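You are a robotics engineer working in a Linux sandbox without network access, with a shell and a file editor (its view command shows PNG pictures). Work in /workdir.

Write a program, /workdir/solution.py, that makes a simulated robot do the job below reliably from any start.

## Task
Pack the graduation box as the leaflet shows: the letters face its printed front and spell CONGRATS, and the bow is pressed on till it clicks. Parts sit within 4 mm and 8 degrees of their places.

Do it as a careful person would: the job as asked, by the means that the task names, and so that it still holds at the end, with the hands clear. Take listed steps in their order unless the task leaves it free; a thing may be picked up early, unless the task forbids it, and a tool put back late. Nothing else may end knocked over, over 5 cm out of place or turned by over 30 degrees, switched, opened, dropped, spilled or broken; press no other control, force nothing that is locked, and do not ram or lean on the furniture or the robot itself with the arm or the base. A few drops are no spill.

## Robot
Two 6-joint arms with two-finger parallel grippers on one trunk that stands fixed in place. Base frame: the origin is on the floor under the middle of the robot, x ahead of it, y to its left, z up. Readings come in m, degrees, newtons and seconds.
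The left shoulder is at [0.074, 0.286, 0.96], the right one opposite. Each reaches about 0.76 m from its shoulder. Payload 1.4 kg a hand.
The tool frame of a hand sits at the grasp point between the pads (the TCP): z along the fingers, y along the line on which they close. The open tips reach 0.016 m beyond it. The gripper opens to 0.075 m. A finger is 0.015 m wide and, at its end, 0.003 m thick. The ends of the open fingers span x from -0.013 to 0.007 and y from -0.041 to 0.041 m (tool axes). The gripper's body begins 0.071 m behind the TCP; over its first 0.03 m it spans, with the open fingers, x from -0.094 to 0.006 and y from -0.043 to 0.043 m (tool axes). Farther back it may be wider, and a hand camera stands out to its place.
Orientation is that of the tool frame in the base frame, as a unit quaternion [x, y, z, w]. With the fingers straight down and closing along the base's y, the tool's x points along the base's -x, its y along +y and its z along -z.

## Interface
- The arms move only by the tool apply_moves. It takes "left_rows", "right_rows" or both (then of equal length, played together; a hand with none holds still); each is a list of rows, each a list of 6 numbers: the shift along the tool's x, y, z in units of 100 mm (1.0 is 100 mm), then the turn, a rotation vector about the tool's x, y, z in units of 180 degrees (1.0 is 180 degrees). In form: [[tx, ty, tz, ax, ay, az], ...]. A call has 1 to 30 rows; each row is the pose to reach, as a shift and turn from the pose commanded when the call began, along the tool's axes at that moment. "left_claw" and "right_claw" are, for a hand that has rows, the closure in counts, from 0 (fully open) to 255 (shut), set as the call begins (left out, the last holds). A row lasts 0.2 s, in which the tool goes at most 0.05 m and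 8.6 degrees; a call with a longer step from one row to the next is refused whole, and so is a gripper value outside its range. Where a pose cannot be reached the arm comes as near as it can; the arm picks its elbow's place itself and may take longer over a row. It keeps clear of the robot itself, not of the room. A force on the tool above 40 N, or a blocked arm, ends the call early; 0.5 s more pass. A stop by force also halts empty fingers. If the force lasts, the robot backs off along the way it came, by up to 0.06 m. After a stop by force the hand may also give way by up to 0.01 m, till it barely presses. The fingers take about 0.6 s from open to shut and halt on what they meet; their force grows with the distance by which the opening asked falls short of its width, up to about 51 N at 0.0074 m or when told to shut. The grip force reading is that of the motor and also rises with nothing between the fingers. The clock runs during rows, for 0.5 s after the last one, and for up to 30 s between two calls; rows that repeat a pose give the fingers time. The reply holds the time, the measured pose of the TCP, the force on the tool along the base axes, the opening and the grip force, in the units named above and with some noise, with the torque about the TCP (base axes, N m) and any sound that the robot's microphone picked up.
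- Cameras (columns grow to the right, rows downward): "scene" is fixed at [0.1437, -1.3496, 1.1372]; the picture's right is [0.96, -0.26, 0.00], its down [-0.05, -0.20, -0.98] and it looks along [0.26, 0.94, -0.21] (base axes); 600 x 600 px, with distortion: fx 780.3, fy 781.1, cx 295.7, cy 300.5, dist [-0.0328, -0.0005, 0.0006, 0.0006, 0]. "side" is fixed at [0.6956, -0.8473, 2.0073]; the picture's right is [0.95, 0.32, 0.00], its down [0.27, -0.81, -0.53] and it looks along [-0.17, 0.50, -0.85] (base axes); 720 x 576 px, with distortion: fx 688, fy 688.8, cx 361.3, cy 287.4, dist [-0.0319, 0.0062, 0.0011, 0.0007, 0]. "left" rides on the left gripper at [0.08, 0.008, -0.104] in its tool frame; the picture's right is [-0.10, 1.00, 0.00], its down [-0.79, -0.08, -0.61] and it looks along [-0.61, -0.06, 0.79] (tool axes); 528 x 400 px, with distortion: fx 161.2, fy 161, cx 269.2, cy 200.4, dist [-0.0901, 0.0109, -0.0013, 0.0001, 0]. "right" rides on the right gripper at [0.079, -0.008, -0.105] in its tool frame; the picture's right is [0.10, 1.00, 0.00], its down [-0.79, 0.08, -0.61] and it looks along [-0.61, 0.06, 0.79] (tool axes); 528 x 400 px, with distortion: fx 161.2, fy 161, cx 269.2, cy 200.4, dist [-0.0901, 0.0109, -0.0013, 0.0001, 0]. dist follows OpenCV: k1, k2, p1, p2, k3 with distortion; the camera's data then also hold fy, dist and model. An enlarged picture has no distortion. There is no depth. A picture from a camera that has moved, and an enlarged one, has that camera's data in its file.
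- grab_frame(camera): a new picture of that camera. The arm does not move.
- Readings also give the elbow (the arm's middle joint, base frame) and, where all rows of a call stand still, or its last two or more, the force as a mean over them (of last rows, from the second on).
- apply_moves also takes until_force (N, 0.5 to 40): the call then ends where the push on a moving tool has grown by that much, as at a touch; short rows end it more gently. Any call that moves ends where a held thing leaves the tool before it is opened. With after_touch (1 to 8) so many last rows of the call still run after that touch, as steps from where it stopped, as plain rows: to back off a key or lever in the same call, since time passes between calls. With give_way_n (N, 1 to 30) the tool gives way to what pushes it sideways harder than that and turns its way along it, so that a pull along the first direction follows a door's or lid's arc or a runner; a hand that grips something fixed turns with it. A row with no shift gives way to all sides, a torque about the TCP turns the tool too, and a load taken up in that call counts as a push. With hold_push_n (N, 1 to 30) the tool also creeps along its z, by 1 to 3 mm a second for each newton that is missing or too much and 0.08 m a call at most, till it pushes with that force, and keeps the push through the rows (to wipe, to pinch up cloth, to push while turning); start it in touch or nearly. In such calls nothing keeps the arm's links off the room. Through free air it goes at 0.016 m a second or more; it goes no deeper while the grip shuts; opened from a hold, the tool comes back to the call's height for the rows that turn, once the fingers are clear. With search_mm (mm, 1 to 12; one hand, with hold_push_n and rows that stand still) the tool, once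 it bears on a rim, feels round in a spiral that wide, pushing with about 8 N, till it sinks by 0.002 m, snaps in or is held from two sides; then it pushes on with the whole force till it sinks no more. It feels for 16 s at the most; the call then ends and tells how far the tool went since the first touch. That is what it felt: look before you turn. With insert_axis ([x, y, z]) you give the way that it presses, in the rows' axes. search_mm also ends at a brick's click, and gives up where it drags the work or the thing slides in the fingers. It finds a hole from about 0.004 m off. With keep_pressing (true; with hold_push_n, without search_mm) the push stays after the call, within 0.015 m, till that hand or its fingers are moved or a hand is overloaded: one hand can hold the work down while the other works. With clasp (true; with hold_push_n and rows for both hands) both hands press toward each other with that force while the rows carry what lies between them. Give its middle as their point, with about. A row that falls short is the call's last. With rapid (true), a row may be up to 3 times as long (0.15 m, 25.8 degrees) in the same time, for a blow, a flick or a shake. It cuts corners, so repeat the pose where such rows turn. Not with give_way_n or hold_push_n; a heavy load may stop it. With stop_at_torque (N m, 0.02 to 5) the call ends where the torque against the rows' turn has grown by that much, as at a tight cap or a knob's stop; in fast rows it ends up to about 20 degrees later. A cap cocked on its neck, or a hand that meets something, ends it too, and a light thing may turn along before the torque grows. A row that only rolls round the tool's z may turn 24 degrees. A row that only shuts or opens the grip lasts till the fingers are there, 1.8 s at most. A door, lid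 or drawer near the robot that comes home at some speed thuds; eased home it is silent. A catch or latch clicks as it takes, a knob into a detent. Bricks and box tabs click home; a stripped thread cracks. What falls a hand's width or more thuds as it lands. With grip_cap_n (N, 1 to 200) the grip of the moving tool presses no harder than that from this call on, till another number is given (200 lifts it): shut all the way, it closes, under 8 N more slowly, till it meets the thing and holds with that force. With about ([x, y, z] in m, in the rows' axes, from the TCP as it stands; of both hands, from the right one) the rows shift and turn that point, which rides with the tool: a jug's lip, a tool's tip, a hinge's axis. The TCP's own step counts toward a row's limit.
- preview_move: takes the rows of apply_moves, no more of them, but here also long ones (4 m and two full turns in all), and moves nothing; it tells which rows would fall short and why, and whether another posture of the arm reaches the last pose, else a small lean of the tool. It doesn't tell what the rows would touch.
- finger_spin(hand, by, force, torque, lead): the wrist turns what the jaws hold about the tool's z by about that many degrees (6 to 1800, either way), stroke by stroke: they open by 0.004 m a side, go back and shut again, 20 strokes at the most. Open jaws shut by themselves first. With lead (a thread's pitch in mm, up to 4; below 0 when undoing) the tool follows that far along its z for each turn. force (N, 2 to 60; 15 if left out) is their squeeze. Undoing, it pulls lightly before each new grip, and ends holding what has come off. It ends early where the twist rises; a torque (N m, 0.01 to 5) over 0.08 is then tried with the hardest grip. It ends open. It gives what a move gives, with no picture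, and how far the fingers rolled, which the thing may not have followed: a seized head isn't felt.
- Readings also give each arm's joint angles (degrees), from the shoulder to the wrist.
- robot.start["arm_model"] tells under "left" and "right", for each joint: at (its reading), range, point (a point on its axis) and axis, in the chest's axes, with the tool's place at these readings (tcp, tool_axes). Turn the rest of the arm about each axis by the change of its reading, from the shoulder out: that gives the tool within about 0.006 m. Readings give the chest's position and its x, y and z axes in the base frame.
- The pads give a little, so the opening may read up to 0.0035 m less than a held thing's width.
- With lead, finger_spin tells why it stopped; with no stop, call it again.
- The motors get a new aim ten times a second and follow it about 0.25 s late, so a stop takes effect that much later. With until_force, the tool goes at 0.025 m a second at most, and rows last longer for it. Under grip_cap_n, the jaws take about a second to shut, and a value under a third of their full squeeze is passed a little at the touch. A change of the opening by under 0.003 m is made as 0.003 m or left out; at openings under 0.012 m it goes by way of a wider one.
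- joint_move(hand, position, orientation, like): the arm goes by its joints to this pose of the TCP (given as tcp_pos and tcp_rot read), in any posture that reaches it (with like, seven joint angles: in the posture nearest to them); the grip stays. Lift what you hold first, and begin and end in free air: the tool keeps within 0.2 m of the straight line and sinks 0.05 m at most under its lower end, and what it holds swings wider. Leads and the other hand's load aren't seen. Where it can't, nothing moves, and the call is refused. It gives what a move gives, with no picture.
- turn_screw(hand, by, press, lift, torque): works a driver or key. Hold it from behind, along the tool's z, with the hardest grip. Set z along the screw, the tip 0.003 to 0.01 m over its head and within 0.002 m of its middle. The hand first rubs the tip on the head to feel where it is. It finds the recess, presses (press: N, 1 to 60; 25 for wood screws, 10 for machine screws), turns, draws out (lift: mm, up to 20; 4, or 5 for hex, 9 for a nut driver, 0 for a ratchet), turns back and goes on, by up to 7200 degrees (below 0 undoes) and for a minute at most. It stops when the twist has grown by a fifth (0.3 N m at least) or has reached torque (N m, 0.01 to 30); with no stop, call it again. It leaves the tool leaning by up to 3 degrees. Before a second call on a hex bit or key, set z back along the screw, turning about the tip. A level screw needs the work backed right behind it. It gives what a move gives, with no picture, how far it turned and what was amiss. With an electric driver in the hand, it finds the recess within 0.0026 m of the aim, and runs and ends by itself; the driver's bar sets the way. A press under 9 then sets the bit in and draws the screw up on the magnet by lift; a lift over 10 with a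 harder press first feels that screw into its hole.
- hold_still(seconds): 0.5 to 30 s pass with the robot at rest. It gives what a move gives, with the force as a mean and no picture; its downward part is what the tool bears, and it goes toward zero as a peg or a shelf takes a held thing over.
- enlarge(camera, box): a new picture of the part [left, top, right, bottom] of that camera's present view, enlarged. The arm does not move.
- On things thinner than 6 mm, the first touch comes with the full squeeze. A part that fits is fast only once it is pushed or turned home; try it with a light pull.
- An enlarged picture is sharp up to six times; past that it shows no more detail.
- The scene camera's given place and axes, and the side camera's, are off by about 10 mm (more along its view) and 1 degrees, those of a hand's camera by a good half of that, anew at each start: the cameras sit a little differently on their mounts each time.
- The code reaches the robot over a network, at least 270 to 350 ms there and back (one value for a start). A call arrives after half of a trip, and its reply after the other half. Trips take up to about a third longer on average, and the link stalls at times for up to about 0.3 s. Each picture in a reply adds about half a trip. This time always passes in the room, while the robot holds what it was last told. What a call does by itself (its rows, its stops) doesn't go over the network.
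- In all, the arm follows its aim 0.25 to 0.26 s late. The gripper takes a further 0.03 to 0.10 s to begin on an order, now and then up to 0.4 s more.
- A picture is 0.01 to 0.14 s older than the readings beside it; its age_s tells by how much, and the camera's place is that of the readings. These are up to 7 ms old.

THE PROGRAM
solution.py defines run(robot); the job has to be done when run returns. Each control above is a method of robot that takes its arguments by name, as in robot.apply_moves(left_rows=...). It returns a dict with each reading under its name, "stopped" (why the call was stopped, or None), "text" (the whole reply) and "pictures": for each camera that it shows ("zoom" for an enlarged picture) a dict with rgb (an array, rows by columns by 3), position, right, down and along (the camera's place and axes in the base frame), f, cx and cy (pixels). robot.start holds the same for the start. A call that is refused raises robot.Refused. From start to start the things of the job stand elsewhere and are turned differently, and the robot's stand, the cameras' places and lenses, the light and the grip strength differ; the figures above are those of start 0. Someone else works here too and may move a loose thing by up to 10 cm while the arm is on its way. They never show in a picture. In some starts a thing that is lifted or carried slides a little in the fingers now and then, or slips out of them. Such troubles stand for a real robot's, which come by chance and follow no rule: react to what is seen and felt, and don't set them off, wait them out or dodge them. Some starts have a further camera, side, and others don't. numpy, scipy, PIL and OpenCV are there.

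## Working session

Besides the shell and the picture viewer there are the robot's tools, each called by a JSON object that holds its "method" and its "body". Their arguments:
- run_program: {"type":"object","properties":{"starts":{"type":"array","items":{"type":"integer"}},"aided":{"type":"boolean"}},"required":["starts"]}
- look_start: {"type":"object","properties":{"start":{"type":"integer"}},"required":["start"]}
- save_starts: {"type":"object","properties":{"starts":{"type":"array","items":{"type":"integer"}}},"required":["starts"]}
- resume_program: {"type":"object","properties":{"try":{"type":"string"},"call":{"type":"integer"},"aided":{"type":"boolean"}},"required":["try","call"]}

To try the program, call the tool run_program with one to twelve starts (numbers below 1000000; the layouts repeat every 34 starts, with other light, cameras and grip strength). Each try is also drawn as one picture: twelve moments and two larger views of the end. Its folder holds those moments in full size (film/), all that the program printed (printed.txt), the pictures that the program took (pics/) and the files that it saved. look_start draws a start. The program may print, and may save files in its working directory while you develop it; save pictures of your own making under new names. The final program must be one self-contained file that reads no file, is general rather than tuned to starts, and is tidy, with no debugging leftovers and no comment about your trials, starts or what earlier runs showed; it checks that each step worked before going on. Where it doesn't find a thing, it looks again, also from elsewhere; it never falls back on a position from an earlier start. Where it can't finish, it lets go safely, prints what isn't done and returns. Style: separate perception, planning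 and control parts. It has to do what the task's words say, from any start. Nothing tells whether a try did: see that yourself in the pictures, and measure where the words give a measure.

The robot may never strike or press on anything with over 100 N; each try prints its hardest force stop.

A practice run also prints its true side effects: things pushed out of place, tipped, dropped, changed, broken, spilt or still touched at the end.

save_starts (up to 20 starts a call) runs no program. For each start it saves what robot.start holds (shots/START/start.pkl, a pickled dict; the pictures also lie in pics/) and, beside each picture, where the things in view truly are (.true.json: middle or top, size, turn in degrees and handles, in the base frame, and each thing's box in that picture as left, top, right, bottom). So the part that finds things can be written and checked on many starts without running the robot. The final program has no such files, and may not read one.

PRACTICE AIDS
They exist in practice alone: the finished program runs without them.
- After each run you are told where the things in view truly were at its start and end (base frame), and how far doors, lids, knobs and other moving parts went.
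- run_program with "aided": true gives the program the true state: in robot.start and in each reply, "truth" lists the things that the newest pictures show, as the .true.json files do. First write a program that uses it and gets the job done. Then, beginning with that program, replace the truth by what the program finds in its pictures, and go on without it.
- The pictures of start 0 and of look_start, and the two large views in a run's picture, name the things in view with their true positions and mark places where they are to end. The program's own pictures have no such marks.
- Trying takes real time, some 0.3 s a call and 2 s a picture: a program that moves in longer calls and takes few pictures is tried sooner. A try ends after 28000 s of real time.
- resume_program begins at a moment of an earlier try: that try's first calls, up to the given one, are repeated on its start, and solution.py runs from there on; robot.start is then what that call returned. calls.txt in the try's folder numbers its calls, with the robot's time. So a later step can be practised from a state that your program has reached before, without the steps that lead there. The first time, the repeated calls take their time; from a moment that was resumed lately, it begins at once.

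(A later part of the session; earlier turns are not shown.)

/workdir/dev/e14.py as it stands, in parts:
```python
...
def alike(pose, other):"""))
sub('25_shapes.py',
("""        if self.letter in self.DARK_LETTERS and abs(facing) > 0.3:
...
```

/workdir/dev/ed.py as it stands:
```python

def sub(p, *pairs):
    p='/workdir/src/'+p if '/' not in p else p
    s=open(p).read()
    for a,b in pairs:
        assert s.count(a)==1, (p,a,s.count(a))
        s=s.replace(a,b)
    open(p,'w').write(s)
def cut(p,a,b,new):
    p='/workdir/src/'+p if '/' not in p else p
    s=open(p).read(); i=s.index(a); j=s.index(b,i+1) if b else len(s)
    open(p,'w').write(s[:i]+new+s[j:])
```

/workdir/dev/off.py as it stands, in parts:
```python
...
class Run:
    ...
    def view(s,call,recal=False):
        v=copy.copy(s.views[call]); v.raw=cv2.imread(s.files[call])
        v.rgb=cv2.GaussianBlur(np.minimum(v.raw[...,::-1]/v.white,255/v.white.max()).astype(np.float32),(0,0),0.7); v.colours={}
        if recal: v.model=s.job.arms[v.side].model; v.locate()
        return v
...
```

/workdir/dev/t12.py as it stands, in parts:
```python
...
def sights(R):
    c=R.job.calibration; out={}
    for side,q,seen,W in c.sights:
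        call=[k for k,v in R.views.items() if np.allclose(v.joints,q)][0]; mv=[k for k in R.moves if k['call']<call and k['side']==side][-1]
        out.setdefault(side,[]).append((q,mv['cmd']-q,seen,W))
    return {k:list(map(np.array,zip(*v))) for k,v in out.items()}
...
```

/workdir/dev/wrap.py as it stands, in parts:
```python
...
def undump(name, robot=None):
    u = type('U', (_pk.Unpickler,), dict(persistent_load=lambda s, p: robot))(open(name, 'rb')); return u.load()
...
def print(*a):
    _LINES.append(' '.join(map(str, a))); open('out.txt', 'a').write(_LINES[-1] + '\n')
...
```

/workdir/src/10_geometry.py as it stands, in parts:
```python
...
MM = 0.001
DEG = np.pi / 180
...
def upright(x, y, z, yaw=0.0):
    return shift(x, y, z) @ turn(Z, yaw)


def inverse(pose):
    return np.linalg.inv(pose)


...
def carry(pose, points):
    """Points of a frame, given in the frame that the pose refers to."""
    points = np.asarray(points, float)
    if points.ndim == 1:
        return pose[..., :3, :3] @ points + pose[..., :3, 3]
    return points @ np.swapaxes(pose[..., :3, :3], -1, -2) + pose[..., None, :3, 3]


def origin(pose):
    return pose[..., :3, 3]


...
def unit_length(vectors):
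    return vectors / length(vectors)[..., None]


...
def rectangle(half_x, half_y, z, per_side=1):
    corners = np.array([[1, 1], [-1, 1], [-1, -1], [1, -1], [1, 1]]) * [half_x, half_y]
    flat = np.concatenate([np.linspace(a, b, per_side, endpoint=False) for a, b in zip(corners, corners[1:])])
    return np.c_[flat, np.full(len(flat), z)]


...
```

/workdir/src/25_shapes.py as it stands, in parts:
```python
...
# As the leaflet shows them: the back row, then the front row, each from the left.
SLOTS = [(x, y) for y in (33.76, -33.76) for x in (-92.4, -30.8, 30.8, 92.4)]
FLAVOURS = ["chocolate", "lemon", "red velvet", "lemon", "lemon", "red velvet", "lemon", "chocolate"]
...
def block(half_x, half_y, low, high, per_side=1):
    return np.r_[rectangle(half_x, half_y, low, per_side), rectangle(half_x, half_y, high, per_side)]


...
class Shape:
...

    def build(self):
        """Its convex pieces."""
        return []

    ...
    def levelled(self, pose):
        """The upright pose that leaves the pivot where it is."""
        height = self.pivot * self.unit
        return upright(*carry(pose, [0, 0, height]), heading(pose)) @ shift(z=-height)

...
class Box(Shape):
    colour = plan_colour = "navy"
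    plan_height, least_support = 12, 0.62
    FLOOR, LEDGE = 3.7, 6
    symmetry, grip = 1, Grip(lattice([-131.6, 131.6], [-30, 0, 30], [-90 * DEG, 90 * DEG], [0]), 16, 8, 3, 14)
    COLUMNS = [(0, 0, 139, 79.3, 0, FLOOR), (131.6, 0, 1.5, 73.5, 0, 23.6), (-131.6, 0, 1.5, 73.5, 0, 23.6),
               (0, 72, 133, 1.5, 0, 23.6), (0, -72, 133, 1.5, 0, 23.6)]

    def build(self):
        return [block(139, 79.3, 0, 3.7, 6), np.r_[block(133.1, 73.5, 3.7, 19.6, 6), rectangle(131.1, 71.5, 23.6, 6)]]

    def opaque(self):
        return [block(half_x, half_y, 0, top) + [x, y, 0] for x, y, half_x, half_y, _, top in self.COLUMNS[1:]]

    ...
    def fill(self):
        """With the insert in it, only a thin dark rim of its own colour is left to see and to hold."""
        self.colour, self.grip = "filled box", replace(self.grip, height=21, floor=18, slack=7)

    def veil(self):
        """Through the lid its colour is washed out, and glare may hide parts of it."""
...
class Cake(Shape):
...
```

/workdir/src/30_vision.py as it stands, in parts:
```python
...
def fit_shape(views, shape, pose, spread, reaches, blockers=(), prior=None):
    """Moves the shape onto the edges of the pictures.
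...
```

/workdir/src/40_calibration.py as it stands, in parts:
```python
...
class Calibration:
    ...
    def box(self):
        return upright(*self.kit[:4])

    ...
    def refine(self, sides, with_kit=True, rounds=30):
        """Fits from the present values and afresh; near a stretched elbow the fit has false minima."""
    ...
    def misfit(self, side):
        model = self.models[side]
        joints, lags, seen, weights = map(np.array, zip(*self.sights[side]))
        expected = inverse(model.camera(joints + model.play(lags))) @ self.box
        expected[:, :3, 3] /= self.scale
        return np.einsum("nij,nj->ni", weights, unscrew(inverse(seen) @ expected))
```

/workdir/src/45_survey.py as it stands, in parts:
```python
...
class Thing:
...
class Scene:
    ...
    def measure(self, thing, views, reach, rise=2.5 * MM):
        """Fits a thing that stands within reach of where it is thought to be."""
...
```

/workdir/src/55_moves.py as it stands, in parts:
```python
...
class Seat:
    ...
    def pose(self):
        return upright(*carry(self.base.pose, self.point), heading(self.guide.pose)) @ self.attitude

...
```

```bash
cd /workdir/dev && python3 - <<'E'
from ed import *
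sub('25_shapes.py',
('for y in (33.76, -33.76) for x in (-92.4, -30.8, 30.8, 92.4)]','for y in (34, -34) for x in (-93, -31, 31, 93)]'),
('FLOOR, LEDGE = 3.7, 6','FLOOR, LEDGE = 4, 6'),
('COLUMNS = [(0, 0, 139, 79.3, 0, FLOOR)','COLUMNS = [(0, 0, 139.6, 79.8, 0, FLOOR)'),
('[block(139, 79.3, 0, 3.7, 6), np.r_[block(133.1, 73.5, 3.7, 19.6, 6), rectangle(131.1, 71.5, 23.6, 6)]]','[block(139.6, 79.8, 0, self.FLOOR, 6), np.r_[block(133.1, 73.5, self.FLOOR, 19.6, 6), rectangle(130.8, 71.2, 23.6, 6)]]'))
E
cat > t146.py <<'E'
# calibration replay with the present box model, then the look over the filled box
from off import *
import re
rows=[]
for n,st in [(73,34),(73,36),(73,40),(73,80),(73,87),(72,73),(72,76),(72,43)]:
    R=Run(n,st); J=undump(sorted(glob.glob(R.d+'/job*.pkl'),key=os.path.getmtime)[0]); cal=J.calibration; old=cal.kit.copy()
    c0=sum(np.sum(cal.misfit(s)**2) for s in cal.sights)
    for side in cal.sights:
        new=[]
        for (j,lag,seen,w) in cal.sights[side]:
            v=R.view([v.call for v in R.views.values() if np.allclose(v.joints,j)][0]); s0=seen.copy(); s0[:3,3]*=old[4]
            f=fit_shape([v],Box(old[4]),v.pose@s0,[0.03]*3+[5*DEG]*3,np.array([5,3,2,1])*MM); s1=inverse(v.pose)@f.pose; s1[:3,3]/=old[4]; new.append((j,lag,s1,w))
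        cal.sights[side]=new
    cal.refine(list(cal.sights)); c1=sum(np.sum(cal.misfit(s)**2) for s in cal.sights)
    B=[t for t in R.log[60][3]['truth'] if 'box' in t['name']] or [t for e in R.log[:88] for t in e[3].get('truth',[]) if 'box' in t['name']]; B=B[0]; tr=np.r_[B['centre'][:2],B['foot_top_z'][0]]
    c=int(re.findall(r'\[(\d+)\] stand +pick C',open(R.d+'/out.txt').read())[0]); N=[x for x in R.notes if 'calls' in x and c-1<=x['calls'][-1]<c+8]; b=N[0]; B=b['truth']; R.job=J
    sc=object.__new__(Scene); box=Thing('box',Box(cal.scale),b['fit'].pose); box.level=cal.kit[2]; box.shape.fill(); sc.things=[Thing('',a,q) for a,q in b['blockers']]+[box]
    MB=box.shape.levelled(sc.measure(box,[R.view(c-1,True)],14*MM).pose); TB=upright(*B['centre'][:2],B['foot_top_z'][0],B['yaw']*DEG); d=[]; tcs=[]
    for x in [x for x in N if 'cake' in x['name']]:
        t=Thing('cake',Cake(cal.scale,x['shape'].tint),x['fit'].pose); t.level=MB[2,3]+Box.FLOOR*t.shape.unit; sc.things=[Thing('',a,q) for a,q in x['blockers']]+[t]; v=R.view(x['calls'][-1],True)
        tc=carry(inverse(TB),x['truth']['centre']); tcs.append(tc); d.append((carry(inverse(MB),origin(sc.measure(t,[v],6*MM,0.1*MM).pose))-tc)[:2]/MM)
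    u=-unit_length(carry(inverse(MB),origin(v.pose))[:2]); d=np.array(d)
    print(st,'cost %.0f -> %.0f'%(c0,c1),'pos err',np.round((old[:3]-tr)/MM,1),np.round((cal.kit[:3]-tr)/MM,1),'scale %.4f %.4f true %.4f'%(old[4],cal.scale,max(B['size'])/.28),'bias %.2f %.2f slope %.2f%%'%(d.mean(0)@u,d.mean(0)@[-u[1],u[0]],np.polyfit(np.array(tcs)[:,0]/MM,d[:,0],1)[0]*100))
E
python3 t146.py
```

```text
34 cost 24 -> 35 pos err [-1.3  1.7  4.6] [-1.8  1.8  5.8] scale 0.9900 0.9851 true 0.9893 bias 0.11 0.62 slope -0.91%
36 cost 17 -> 22 pos err [-1.   1.  -0.3] [-0.9  0.3  0.3] scale 0.9365 0.9334 true 0.9429 bias 0.33 0.38 slope -0.50%
40 cost 38 -> 45 pos err [-0.4 -1.9  1.9] [-1.  -2.   2.6] scale 0.9292 0.9255 true 0.9286 bias 0.91 0.50 slope -0.21%
80 cost 57 -> 74 pos err [1.4 7.5 4. ] [1.5 7.6 3.8] scale 0.9860 0.9836 true 0.9929 bias 0.52 -0.12 slope -0.89%
87 cost 31 -> 32 pos err [-0.1 -0.4  1.5] [ 0.1 -0.1  1.8] scale 0.9706 0.9681 true 0.9750 bias 0.28 0.11 slope -0.72%
73 cost 18 -> 21 pos err [-1.  -1.3  0.6] [-0.9 -1.6  0.3] scale 0.9762 0.9738 true 0.9786 bias 0.12 -0.29 slope -0.24%
76 cost 17 -> 20 pos err [ 0.7  0.9 -0.1] [0.9 0.4 0.1] scale 0.9420 0.9388 true 0.9429 bias 0.18 -0.19 slope -0.57%
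43 cost 19 -> 22 pos err [ 0.5 -1.  -0.7] [ 0.7 -1.8 -0.1] scale 0.9878 0.9851 true 0.9893 bias -0.01 0.04 slope -0.16%
```

```bash
cd /workdir/dev && python3 - <<'E'
from ed import *
sub('25_shapes.py',
('COLUMNS = [(0, 0, 139.6, 79.8, 0, FLOOR)','COLUMNS = [(0, 0, 139, 79.3, 0, FLOOR)'),
('''    def build(self):
        return [block(139.6, 79.8, 0, self.FLOOR, 6), np.r_[block(133.1, 73.5, self.FLOOR, 19.6, 6), rectangle(130.8, 71.2, 23.6, 6)]]''',
'''    def build(self, flare=0.0):
        walls = np.r_[block(133.1, 73.5, 3.7, 19.6, 6), rectangle(131.1 - flare, 71.5 - flare, 23.6, 6)]
        return [block(139 + flare, 79.3 + flare, 0, 3.7, 6), walls]'''),
('''replace(self.grip, height=21, floor=18, slack=7)
''','''replace(self.grip, height=21, floor=18, slack=7)
        self.solids = [solid * self.unit for solid in self.build(flare=0.5)]
'''))
s=open('chk.py').read().replace("/.278","/.280").replace("23.7]","23.8]"); open('chk.py','w').write(s)
s=open('wrap.py').read().replace("/ .278","/ .280"); open('wrap.py','w').write(s)
E
python3 t146.py | cut -d' ' -f1,2,3,4,5,19-; python3 chk.py 073 | cut -d' ' -f1,7- | sed 's/.*True//' | tr '\n' ';'
```

```text
34 cost 24 -> 24 0.9900 0.9900 true 0.9893 bias -0.00 0.49 slope -0.49%
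36 cost 17 -> 17 scale 0.9365 0.9365 true 0.9429 bias 0.22 0.38 slope -0.28%
40 cost 38 -> 37 true 0.9286 bias 0.78 0.49 slope 0.07%
80 cost 57 -> 57 0.9929 bias 0.33 -0.11 slope -0.75%
87 cost 31 -> 31 true 0.9750 bias 0.17 0.14 slope -0.57%
73 cost 18 -> 18 0.9762 0.9762 true 0.9786 bias 0.00 -0.27 slope -0.10%
76 cost 17 -> 17 scale 0.9420 0.9420 true 0.9429 bias 0.07 -0.18 slope -0.33%
43 cost 19 -> 19 0.9879 true 0.9893 bias -0.13 0.07 slope 0.01%
 s 0.989 ins 1.0/0 cake 2.6/0 pick 2.5/1; s 0.943 ins 0.2/1 cake 2.8/0 pick 3.7/1; s 0.929 ins 0.5/0 cake 1.9/0 pick 1.7/0; s 0.943 ins 0.8/0 cake 1.7/0 pick 2.6/0; s 0.968 ins 0.7/0 cake 2.3/0 pick 2.3/0; s 0.993 ins 1.4/0 cake 3.5/0 pick 3.2/1; s 0.943 ins 1.4/0 cake 2.4/0 pick 1.8/1; s 0.975 ins 1.5/0 cake 2.5/0 pick 3.5/1; s 0.957 ins 1.0/0 cake 2.8/0 pick 2.3/2;
```

```bash
cd /workdir && cat src/55_moves.py
```

```text
# ======================================================================================
# Planning: grasps, moves and paths
# ======================================================================================

HOVER, AWKWARD = 0.04, 16
PRESSING_FORCES = range(4, 32, 3)
TILTS = np.r_[np.arange(4, 53, 4), 54, 56, 58, 62, 66, 70, 74, 77] * DEG
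BACK_TILTS = np.array([-20, -12, -4]) * DEG
ALL_TILTS = np.arange(-40, 57, 4) * DEG


def twists(shape):
    return turn(Z, np.arange(shape.symmetry) * 2 * np.pi / shape.symmetry)


def opening(thing):
    grip = thing.shape.grip
    return min(FULL_GAP, grip.width * thing.shape.unit + grip.slack * MM * (1.3 if has_fallen(thing.pose) else 2))


def letting_go(thing):
    grip = thing.shape.grip
    return min(FULL_GAP, grip.width * thing.shape.unit + 2 * (grip.slack - 3) * MM)


def upright_grasps(shape):
    grip = shape.grip
    x, y, azimuth, cost, tilt = np.array([[*spot, tilt] for spot in grip.spots for tilt in np.r_[BACK_TILTS, TILTS]]).T
    hands = tool_pose(np.c_[x, y, 0 * x] * shape.unit, azimuth, tilt) @ shift(*-PAD)
    hands[:, 2, 3] += np.maximum((grip.height - grip.deeper) * shape.unit, grip.floor * shape.unit - carry(hands, TIP)[:, 2])
    return hands, cost + 2 * (tilt < 0)


def lying_grasps(shape, pose):
    """Grasps at every tilt round each line along which the jaws can shut, with the fingertips not below the part."""
    axes = shape.jaw_axes @ pose[:3, :3].T
    x, y, z = np.repeat(axes[np.abs(axes[:, 2]) < 0.65], len(ALL_TILTS), 0).T
    hands = upright(*carry(pose, [0, 0, shape.grip.height * shape.unit]), np.arctan2(-x, y)) @ turn(X, np.arcsin(z))
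    hands = hands @ turn(Y, np.pi - np.resize(ALL_TILTS, len(x))) @ shift(*-PAD)
    tips = carry(hands, lattice(FINGER[0, 1:3], np.array([-0.5, 0.5]) * shape.grip.width * shape.unit, FINGER[0, :1]))
    hands[:, 2, 3] += np.maximum(carry(pose, shape.corners)[:, 2].min() - tips[..., 2].min(1), 0)
    return inverse(pose) @ hands, (z / 0.25) ** 2


def grasps(shape, pose):
    """How a part can be taken from that pose: the hand in its frame, for each of its turns and each style, and their costs."""
    hands, cost = lying_grasps(shape, pose) if has_fallen(pose) else upright_grasps(shape)
    clear = Thing("part", shape, np.eye(4)).distance(carry(hands, CAMERA)) > CAMERA_RADIUS + 4 * MM
    return twists(shape)[:, None] @ hands[clear], cost[clear]


def awkwardness(model, hands):
    """How badly the arm stands at these poses; infinite out of reach."""
    joints = model.joints(hands, 2)
    margin = np.minimum(joints - JOINT_LOW, JOINT_HIGH - joints).min(-1)
    radial = model.azimuth(origin(hands))
    swing = np.abs(wrap(np.arctan2(-hands[..., 0, 1], hands[..., 1, 1]) - radial))
    cost = ((np.pi - lean(hands)) / (40 * DEG)) ** 2 + (swing / (60 * DEG)) ** 2 + 2 * ramp(margin, 8 * DEG, 0) ** 2
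    cost += 5 * ramp(joints[..., 2], 80 * DEG, JOINT_LOW[2]) ** 2 + 3 * ramp(model.sign * radial, 55 * DEG, 85 * DEG)
    return np.where((margin > 0) & (swing < 100 * DEG) & (np.abs(radial) < 85 * DEG), cost, np.inf)


def crowding(hands, gap, obstacles, table):
    """How close the hand comes to things at these poses; infinite where it would touch them."""
    centres, radii = hand_balls(gap)
    points = carry(hands, centres)
    near = [thing for thing in obstacles if length(origin(hands) - thing.middle).min(initial=1) < thing.shape.radius + 0.2]
    gaps = np.array([(distance - radii).min(-1) for distance in [points[..., 2] - table] + [thing.distance(points) for thing in near]])
    return np.where(gaps.min(0) > MM, np.sum(4 * ramp(gaps, 10 * MM, 0) ** 3, 0), np.inf)


@dataclass
class Seat:
    """A part's place: a point of its base, how deep it goes in there, and the thing that it lines up with."""

    base: Thing
    point: np.ndarray
    depth: float
    guide: Thing
    attitude: np.ndarray

    @classmethod
    def on_table(cls, pose, attitude):
        spot = Thing("table", None, pose)
        return cls(spot, np.zeros(3), 0.01, spot, attitude)

    @property
    def pose(self):
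        return upright(*carry(self.base.pose, self.point), heading(self.guide.pose)) @ self.attitude

    def holds(self, thing):
        miss = inverse(self.pose) @ thing.pose
        turned = thing.shape.symmetry <= 2 and abs(wrap(heading(miss), np.pi)) > 6 * DEG or lean(miss) > 2.5 * DEG
        return length(origin(miss)[:2]) < 4.5 * MM + thing.shape.wobble * thing.shape.pivot * MM and abs(miss[2, 3]) < 4 * MM and not turned


@dataclass
class Move:
    """The arm that is to move a thing, the pose of its hand in the thing's frame, and where it goes."""

    side: str
    grasp: np.ndarray
    cost: float
    seat: Seat = None


class Planner:
    def __init__(self, scene, models):
        self.scene, self.models, self.dead_ends = scene, models, []

    def hand_costs(self, side, hands, gap, thing):
        model, cost = self.models[side], np.full(hands.shape[:-2], np.inf)
        within = (hands[..., 2, 2] < -0.3) & (np.abs(hands[..., 2, 1]) < 0.66)
        cost[within] = awkwardness(model, hands[within]) + 0.2 * awkwardness(model, shift(z=0.6 * HOVER) @ hands[within])
        within = np.isfinite(cost)
        cost[within] += crowding(hands[within], gap, self.scene.others(thing), self.scene.table)
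        for pose in self.dead_ends:
            turned = 3 - np.sum(hands[..., :3, :3] * pose[:3, :3], (-1, -2))
            cost += 4 * np.exp(-(apart(hands, pose) / 0.03) ** 2 - turned / (12 * DEG) ** 2)
        return cost

    def costs(self, thing, hands, gap):
        return np.array([self.hand_costs(side, hands, gap, thing) for side in self.models])

    def taking(self, thing, pose):
        """For each arm, each turn and each style of grasp, the cost of taking the thing from that pose."""
        shape, (hands, cost) = thing.shape, grasps(thing.shape, pose)
        hands = hands[:1] if has_fallen(pose) else hands
        return cost + self.costs(thing, pose @ hands, opening(thing)) + np.resize(shape.grip.turn_costs, (len(hands), 1))

    def putting(self, thing, seat, source):
        """For each arm and each style of grasp at the source, the cost of putting the thing into the seat."""
        hands, cost = grasps(thing.shape, source)
        cost = cost + bool(seat.base.shape) * thing.shape.blindness(hands) + 3 * ramp(np.pi - lean(seat.pose @ hands), 54 * DEG, 66 * DEG)
        return np.min(cost + self.costs(thing, seat.pose @ hands, letting_go(thing)), 1, keepdims=True)

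    def cheapest(self, thing, costs):
        arm, twist, style = np.unravel_index(np.argmin(costs), costs.shape)
        return Move(list(self.models)[arm], grasps(thing.shape, thing.pose)[0][twist, style], costs.min())

    def transfer(self, thing, seat):
        return replace(self.cheapest(thing, self.taking(thing, thing.pose) + self.putting(thing, seat, thing.pose)), seat=seat)

    def drag(self, thing, goal):
        """A move along the table that keeps one grasp all the way."""
        costs = []
        for pose in slide(goal, thing.pose, 4):
            self.scene.move(thing, pose)
            costs.append(self.taking(thing, pose))
        return self.cheapest(thing, np.mean(costs, 0))

    def attitude(self, side, thing, hold, goal):
        """How to turn and tip a thing at its goal, as it lies in the hand, so that the arm stands well, and the cost of that."""
        axis = np.r_[inverse(hold)[:2, 1], 0]
        shares = np.linspace(-1, 1, 5)
        turns = twists(thing.shape)[:, None] @ screw(np.outer(shares * thing.shape.most_lean, np.r_[0, 0, 0, axis]))
        cost = self.hand_costs(side, goal @ turns @ inverse(hold), letting_go(thing), thing) + 3 * np.abs(shares)
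        return turns[np.unravel_index(np.argmin(cost), cost.shape)], cost.min()

    def refuges(self, side, thing, hold):
        """Seats that a thing can be put into as it lies in the hand: the handiest two of each kind."""
        attitudes = [turn(X, 25 * DEG), turn(X, 90 * DEG)] * bool(thing.shape.patch) + [thing.pose]
        for seats in [self.stands(thing)] + [self.tipped_seats(thing, attitude) for attitude in attitudes]:
            costs = [self.attitude(side, thing, hold, seat.pose)[1] for seat in seats]
            yield from (seats[index] for index in np.argsort(costs)[:2] if np.isfinite(costs[index]))

    def pressing(self, thing):
        """The arm that is to press on top of the thing with shut fingers, and the pose of its hand."""
        top, choices = carry(thing.pose, [0, 0, thing.shape.height]), []
        for side, model in self.models.items():
            hands = tool_pose(top, model.azimuth(top), TILTS) @ shift(*-TIP)
            choices += zip(self.hand_costs(side, hands, 0, thing), itertools.repeat(side), hands)
        return min(choices, key=lambda choice: choice[0])[1:]

    def room(self, shape, poses, obstacles):
        """At each pose, the least distance from the part's footprint to the table's edge and to the obstacles."""
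        rims = carry(poses, shape.footprint)
        edge = depth_in(self.scene.outline, rims[..., :2])
        return np.min([edge] + [thing.beside(rims) for thing in obstacles], 0).min(-1)

    def hazard(self, thing, poses):
        """The cost of carrying a thing that may slip to these places: a long way, or near the table's edge."""
        return 8 * apart(poses, thing.pose) + 8 * ramp(depth_in(self.scene.outline, origin(poses)[..., :2]), 0.16, 0.03) ** 2

    def free_places(self, thing, reserved):
        """Places to set the thing down, those first that are handy for an arm and near to it."""
        yaws = [0] if thing.shape.symmetry > 2 else np.arange(0, 180, 30) * DEG
        x, y, yaw = lattice(np.arange(0.25, 0.7, 0.03), np.arange(-0.66, 0.67, 0.03), yaws).T
        poses = upright(x, y, self.scene.table, yaw)
        room = self.room(thing.shape, poses, self.scene.others(thing) + list(reserved))
        handy = np.min([np.abs(length(np.c_[x, y] - model.base[:2]) - 0.38) for model in self.models.values()], 0)
        order = np.argsort(handy + 0.04 * self.hazard(thing, poses) - 2 * np.minimum(room, 0.05))
        return poses[order[room[order] > 0.02]]

    def table_seats(self, thing, reserved=()):
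        """The handiest free places, and some of all the others."""
        places = self.free_places(thing, reserved)
        return [Seat.on_table(place, np.eye(4)) for place in np.r_[places[:24], places[24::len(places) // 24 + 1]]]

    def tipped_seats(self, thing, attitude):
        """Seats on the table in which the thing is tipped as in that pose, facing all ways."""
        corners = carry(attitude, thing.shape.corners)
        attitude = shift(*-corners.mean(0)[:2], -corners[:, 2].min()) @ attitude
        return [Seat.on_table(place, turn(Z, yaw) @ attitude)
                for place in self.free_places(thing, ())[:48:6] for yaw in np.arange(0, 360, 30) * DEG]

    def stands(self, thing):
        """Seats in which the thing can wait upright. A round thing rights itself when it is set down tipped."""
        if not isinstance(thing.shape, Pick):
            return self.tipped_seats(thing, turn(X, 25 * DEG)) if has_fallen(thing.pose) else self.table_seats(thing)
        unit, taken = thing.shape.unit, [pick.base for pick in self.scene.picks]
        return [Seat(cake, np.array([0, 0, Cake.HOLE_FLOOR * unit]), Cake.HOLE_DEPTH * unit, self.scene.box, turn(Z, yaw))
                for cake in self.scene.cakes if cake not in taken for yaw in np.arange(0, 180, 30) * DEG]

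    def stopover(self, thing, seats, goals=()):
        """The move to the best of the seats on the way to any of the goals; its cost is that of both moves."""
        def left_in(seat):
            return seat.pose if has_fallen(seat.pose) else thing.shape.levelled(seat.pose)

        taking, best = self.taking(thing, thing.pose), Move(None, None, np.inf)
        if not seats or not np.isfinite(taking).any():
            return best
        onward = np.min([self.putting(thing, goal, left_in(seats[0])) for goal in goals], 0) if goals else 0
        hazards = self.hazard(thing, np.array([seat.pose for seat in seats]))
        for seat, hazard in zip(seats, hazards - hazards.min()):
            cost = np.min(self.taking(thing, left_in(seat)) + onward) + hazard
            if cost + taking.min() < best.cost:
                move = self.cheapest(thing, cost + taking + self.putting(thing, seat, thing.pose))
                best = replace(move, seat=seat) if move.cost < best.cost else best
        return best

    def next_move(self, thing, seat):
        """The move straight to the seat or, where that is awkward, one to a place from which it is easier."""
        fallen, move = has_fallen(thing.pose), self.transfer(thing, seat)
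        if fallen and not isinstance(thing.shape, Pick):
            move.cost = np.inf
        if move.cost > 10:
            other = self.stopover(thing, self.stands(thing), [seat])
            move = other if other.cost + 2 < move.cost else move
        for attitude in (turn(X, 90 * DEG), thing.pose):
            if fallen and move.cost > 10:
                other = self.stopover(thing, self.tipped_seats(thing, attitude), self.stands(thing))
                move = other if other.cost + 6 < move.cost else move
        return move

    def tow(self, insert, seat):
        """How to draw the insert nearer with shut fingers in a hole: the arm, the hand's path and where it ends."""
        side = min(self.models, key=lambda side: length(self.models[side].base - insert.middle))
        model, putting, best = self.models[side], self.putting(insert, seat, insert.pose), (np.inf, None, None)
        holes = carry(insert.pose, np.c_[SLOTS, np.full(len(SLOTS), 3)] * insert.shape.unit)
        swings, tilts = np.meshgrid(np.array([-20, 0, 20]) * DEG, TILTS, indexing="ij")
        for hole, slant in itertools.product(holes[np.argsort(length(holes - model.base))[:4]], np.arange(-60, 61, 20) * DEG):
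            way = -turn(Z, model.azimuth(hole) + slant)[:3, 0]
            tips = hole + np.arange(0, 0.17, 0.02)[:, None] * way
            hands = tool_pose(tips[:, None, None], model.azimuth(tips)[:, None, None] + swings, tilts) @ shift(*-TIP)
            costs = self.hand_costs(side, hands, 0, insert)
            for count, pose in enumerate(trail(insert.pose, tips + 0.022 * way, 0.012), 2):
                worst = costs[:count].min(2).max(0)
                if not np.isfinite(worst.min()) or self.room(insert.shape, pose, self.scene.others(insert)) < 0:
                    break
                taking = self.taking(insert, pose)
                cost = 0.5 * worst.min() + min(taking.min(), 15) + min(np.min(taking + putting), 12)
                cost += 20 * max(length(origin(pose) - model.base), 0.6)
                if cost < best[0]:
                    chosen = np.argmin(worst)
                    best = cost, hands[np.arange(count), chosen, costs[:count, chosen].argmin(1)], pose
        if best[1] is None:
            raise Trouble("the insert is out of reach")
        return side, *best[1:]

    def swept(self, thing, goal):
        return [Thing(thing.name, thing.shape, pose) for pose in slide(thing.pose, goal, 7)]

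    def clearing(self, thing, goal):
        """The move that takes a thing out of the box's way, and leaves room to set down an insert that lies far off."""
        insert, reserved = self.scene.insert, self.swept(self.scene.box, goal)
        if not insert.base and self.taking(insert, insert.pose).min() > 2:
            reserved += [replace(insert, pose=pose) for pose in self.free_places(insert, reserved)[:1]]
        return self.stopover(thing, self.table_seats(thing, reserved))

    def in_the_way(self, thing, goal):
        swept = self.swept(thing, goal)
        return [other for other in self.scene.loose_things if min(part.beside(other.middle) for part in swept)
                < min(other.shape.radius + 0.02, thing.beside(other.middle) - 3 * MM)]

    def packing_cost(self, poses):
        """How awkward the corner slots are to fill, with the box at each of these poses; the far arm needs a stopover."""
        cost = 0
        for things, height in ((self.scene.cakes, 4), (self.scene.picks, 20)):
            shape, source = things[0].shape, np.mean([thing.middle for thing in things], 0)
            hands = grasps(shape, np.eye(4))[0][::max(1, shape.symmetry // 8)].reshape(-1, 4, 4)
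            near, far = sorted(self.models.values(), key=lambda model: length(model.base - source))
            for x, y in (SLOTS[0], SLOTS[3], SLOTS[4], SLOTS[7]):
                slots = (poses @ shift(x * shape.unit, y * shape.unit, height * shape.unit))[:, None] @ hands
                costs = np.minimum(awkwardness(near, slots), awkwardness(far, slots) + 3) + shape.blindness(hands)
                cost = cost + 12 * np.tanh(costs.min(1) / 12)
        return cost

    def blocking_cost(self, poses):
        """How much harder it is to take the far ones of the small things, with the full box at each of these poses."""
        full_box, cost = Thing("full box", self.scene.lid.shape, np.eye(4)), 0
        for thing in self.scene.loose_things:
            hands, styles = grasps(thing.shape, thing.pose)
            hands = thing.pose @ hands
            costs = styles + np.min([awkwardness(model, hands) for model in self.models.values()], 0)
            if 1.5 < costs.min() < np.inf:
                costs += crowding(hands, opening(thing), self.scene.others(thing, *self.scene.stack(self.scene.box)), self.scene.table)
                best = np.unravel_index(np.argsort(costs, None)[:40], costs.shape)
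                blocked = costs[best] + crowding(inverse(poses)[:, None] @ hands[best], opening(thing), [full_box], -1)
                cost = cost + np.minimum(blocked.min(1), 40)
        return cost

    def packing_places(self):
        """Places for the box that are better than its own, the best first: handy for both arms, with little to clear away."""
        scene, box = self.scene, self.scene.box
        x, y, yaw = lattice(np.arange(-0.2, 0.05, 0.02), np.arange(-0.09, 0.1, 0.03), np.arange(-24, 25, 12) * DEG).T
        poses = upright(*(origin(box.pose) + np.c_[x, y, 0 * x]).T, heading(box.pose) + yaw)
        fixed = [thing for thing in (scene.rack, scene.insert, scene.lid, scene.leaflet) if not thing.base]
        room = np.array([self.room(box.shape, pose, fixed) for pose in slide(box.pose, poses, 5)])
        poses = np.r_[[box.pose], poses[(room[1:].min(0) > np.minimum(room[0], 0.02)) & (room[-1] > 0.02)]]
        cost = self.packing_cost(poses) + self.blocking_cost(poses) + 4 * (np.arange(len(poses)) > 0)
        cost += [len(self.in_the_way(box, pose)) for pose in poses]
        return poses[np.argsort(cost)[:np.sum(cost < cost[0])]]


def slide(first, last, count):
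    """Poses from one upright pose to another."""
    share = np.linspace(0, 1, count).reshape((-1,) + (1,) * (np.ndim(last) - 2))
    points = origin(first) + share[..., None] * (origin(last) - origin(first))
    return upright(*np.moveaxis(points, -1, 0), heading(first) + share * wrap(heading(last) - heading(first)))


def trail(pose, hooks, play, gyration=0.085):
    """The poses of a flat thing that a hook with some play draws along a line of points."""
    point = carry(inverse(pose), hooks[0])
    for hook in hooks[1:] - play * unit_length(hooks[1] - hooks[0]):
        lever = np.cross([0, 0, 1], carry(pose, point) - origin(pose)) / gyration
        step = np.linalg.solve(np.eye(3) + np.outer(lever, lever), hook - carry(pose, point))
        pose = upright(*origin(pose) + step, heading(pose) + lever @ step / gyration)
        yield pose


def blend(first, last, shares=np.linspace(0, 1, 16)):
    """Poses along the straight line from one to the other."""
    poses = first @ screw(shares[:, None] * unscrew(inverse(first) @ last))
    poses[:, :3, 3] = origin(first) + shares[:, None] * (origin(last) - origin(first))
    return poses


def swing(model, first, last, dip):
    """Poses from one to the other that go round the arm's base, drawn in by the dip at half way."""
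    time = np.linspace(0, 1, 32)
    shares = time - (dip > 0) * 0.9 * np.sin(2 * np.pi * time) / (2 * np.pi)
    planes = shift(*model.base) @ turn(Z, np.interp(shares, [0, 1], model.azimuth(origin(np.array([first, last])))))
    local = blend(inverse(planes[0]) @ first, inverse(planes[-1]) @ last, shares)
    local[:, 0, 3] -= np.clip(local[:, 0, 3] - 0.3, 0, dip * np.sin(np.pi * time))
    return planes @ local


def bent(joints, least):
    """Draws the hand towards the shoulder as far as is needed to keep the elbow bent."""
    return joints + np.maximum(least - joints[..., 2:3], 0) * [0, -0.49, 1, -0.51, 0, 0]


def within_reach(model, poses, least_bend):
    return model.forward(bent(model.backward(poses), least_bend))


def route(scene, model, first, last, gap, load=None):
    """The way up and the way across, high without a load, and with one as low as is safe and over the table."""
    centres, radii = hand_balls(gap)
    if load:
        centres = np.r_[centres, carry(inverse(first) @ load.pose, load.shape.footprint)]
        radii = np.r_[radii, np.full(len(centres) - len(radii), 5 * MM + 0.15 * load.shape.radius)]
    bends = np.clip(model.backward(np.array([first, last]))[:, 2], 30 * DEG, 45 * DEG)
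    lowest, ways = max(first[2, 3], last[2, 3], 0 if load else scene.table + 0.135), []
    for height in lowest + np.arange(0, 0.17, 0.015):
        up, down = (within_reach(model, blend(end, shift(z=height - end[2, 3]) @ end), bend) for end, bend in zip((first, last), bends))
        for dip in (0, 0.06, 0.12):
            across = within_reach(model, swing(model, up[-1], down[-1], dip), np.linspace(*bends, 32)[:, None])
            points = carry(across, centres)
            room = min((thing.distance(points) - radii).min() - thing.shape.berth for thing in scene.others(load))
            if load:
                inside = depth_in(scene.outline, origin(across)[:, :2])
                room = min(room, inside.min() - min(inside[0], inside[-1], 0.1) + 5 * MM)
            if room > 0:
                return up, across
            ways.append((room, up, across))
    return max(ways, key=lambda way: way[0])[1:]
```

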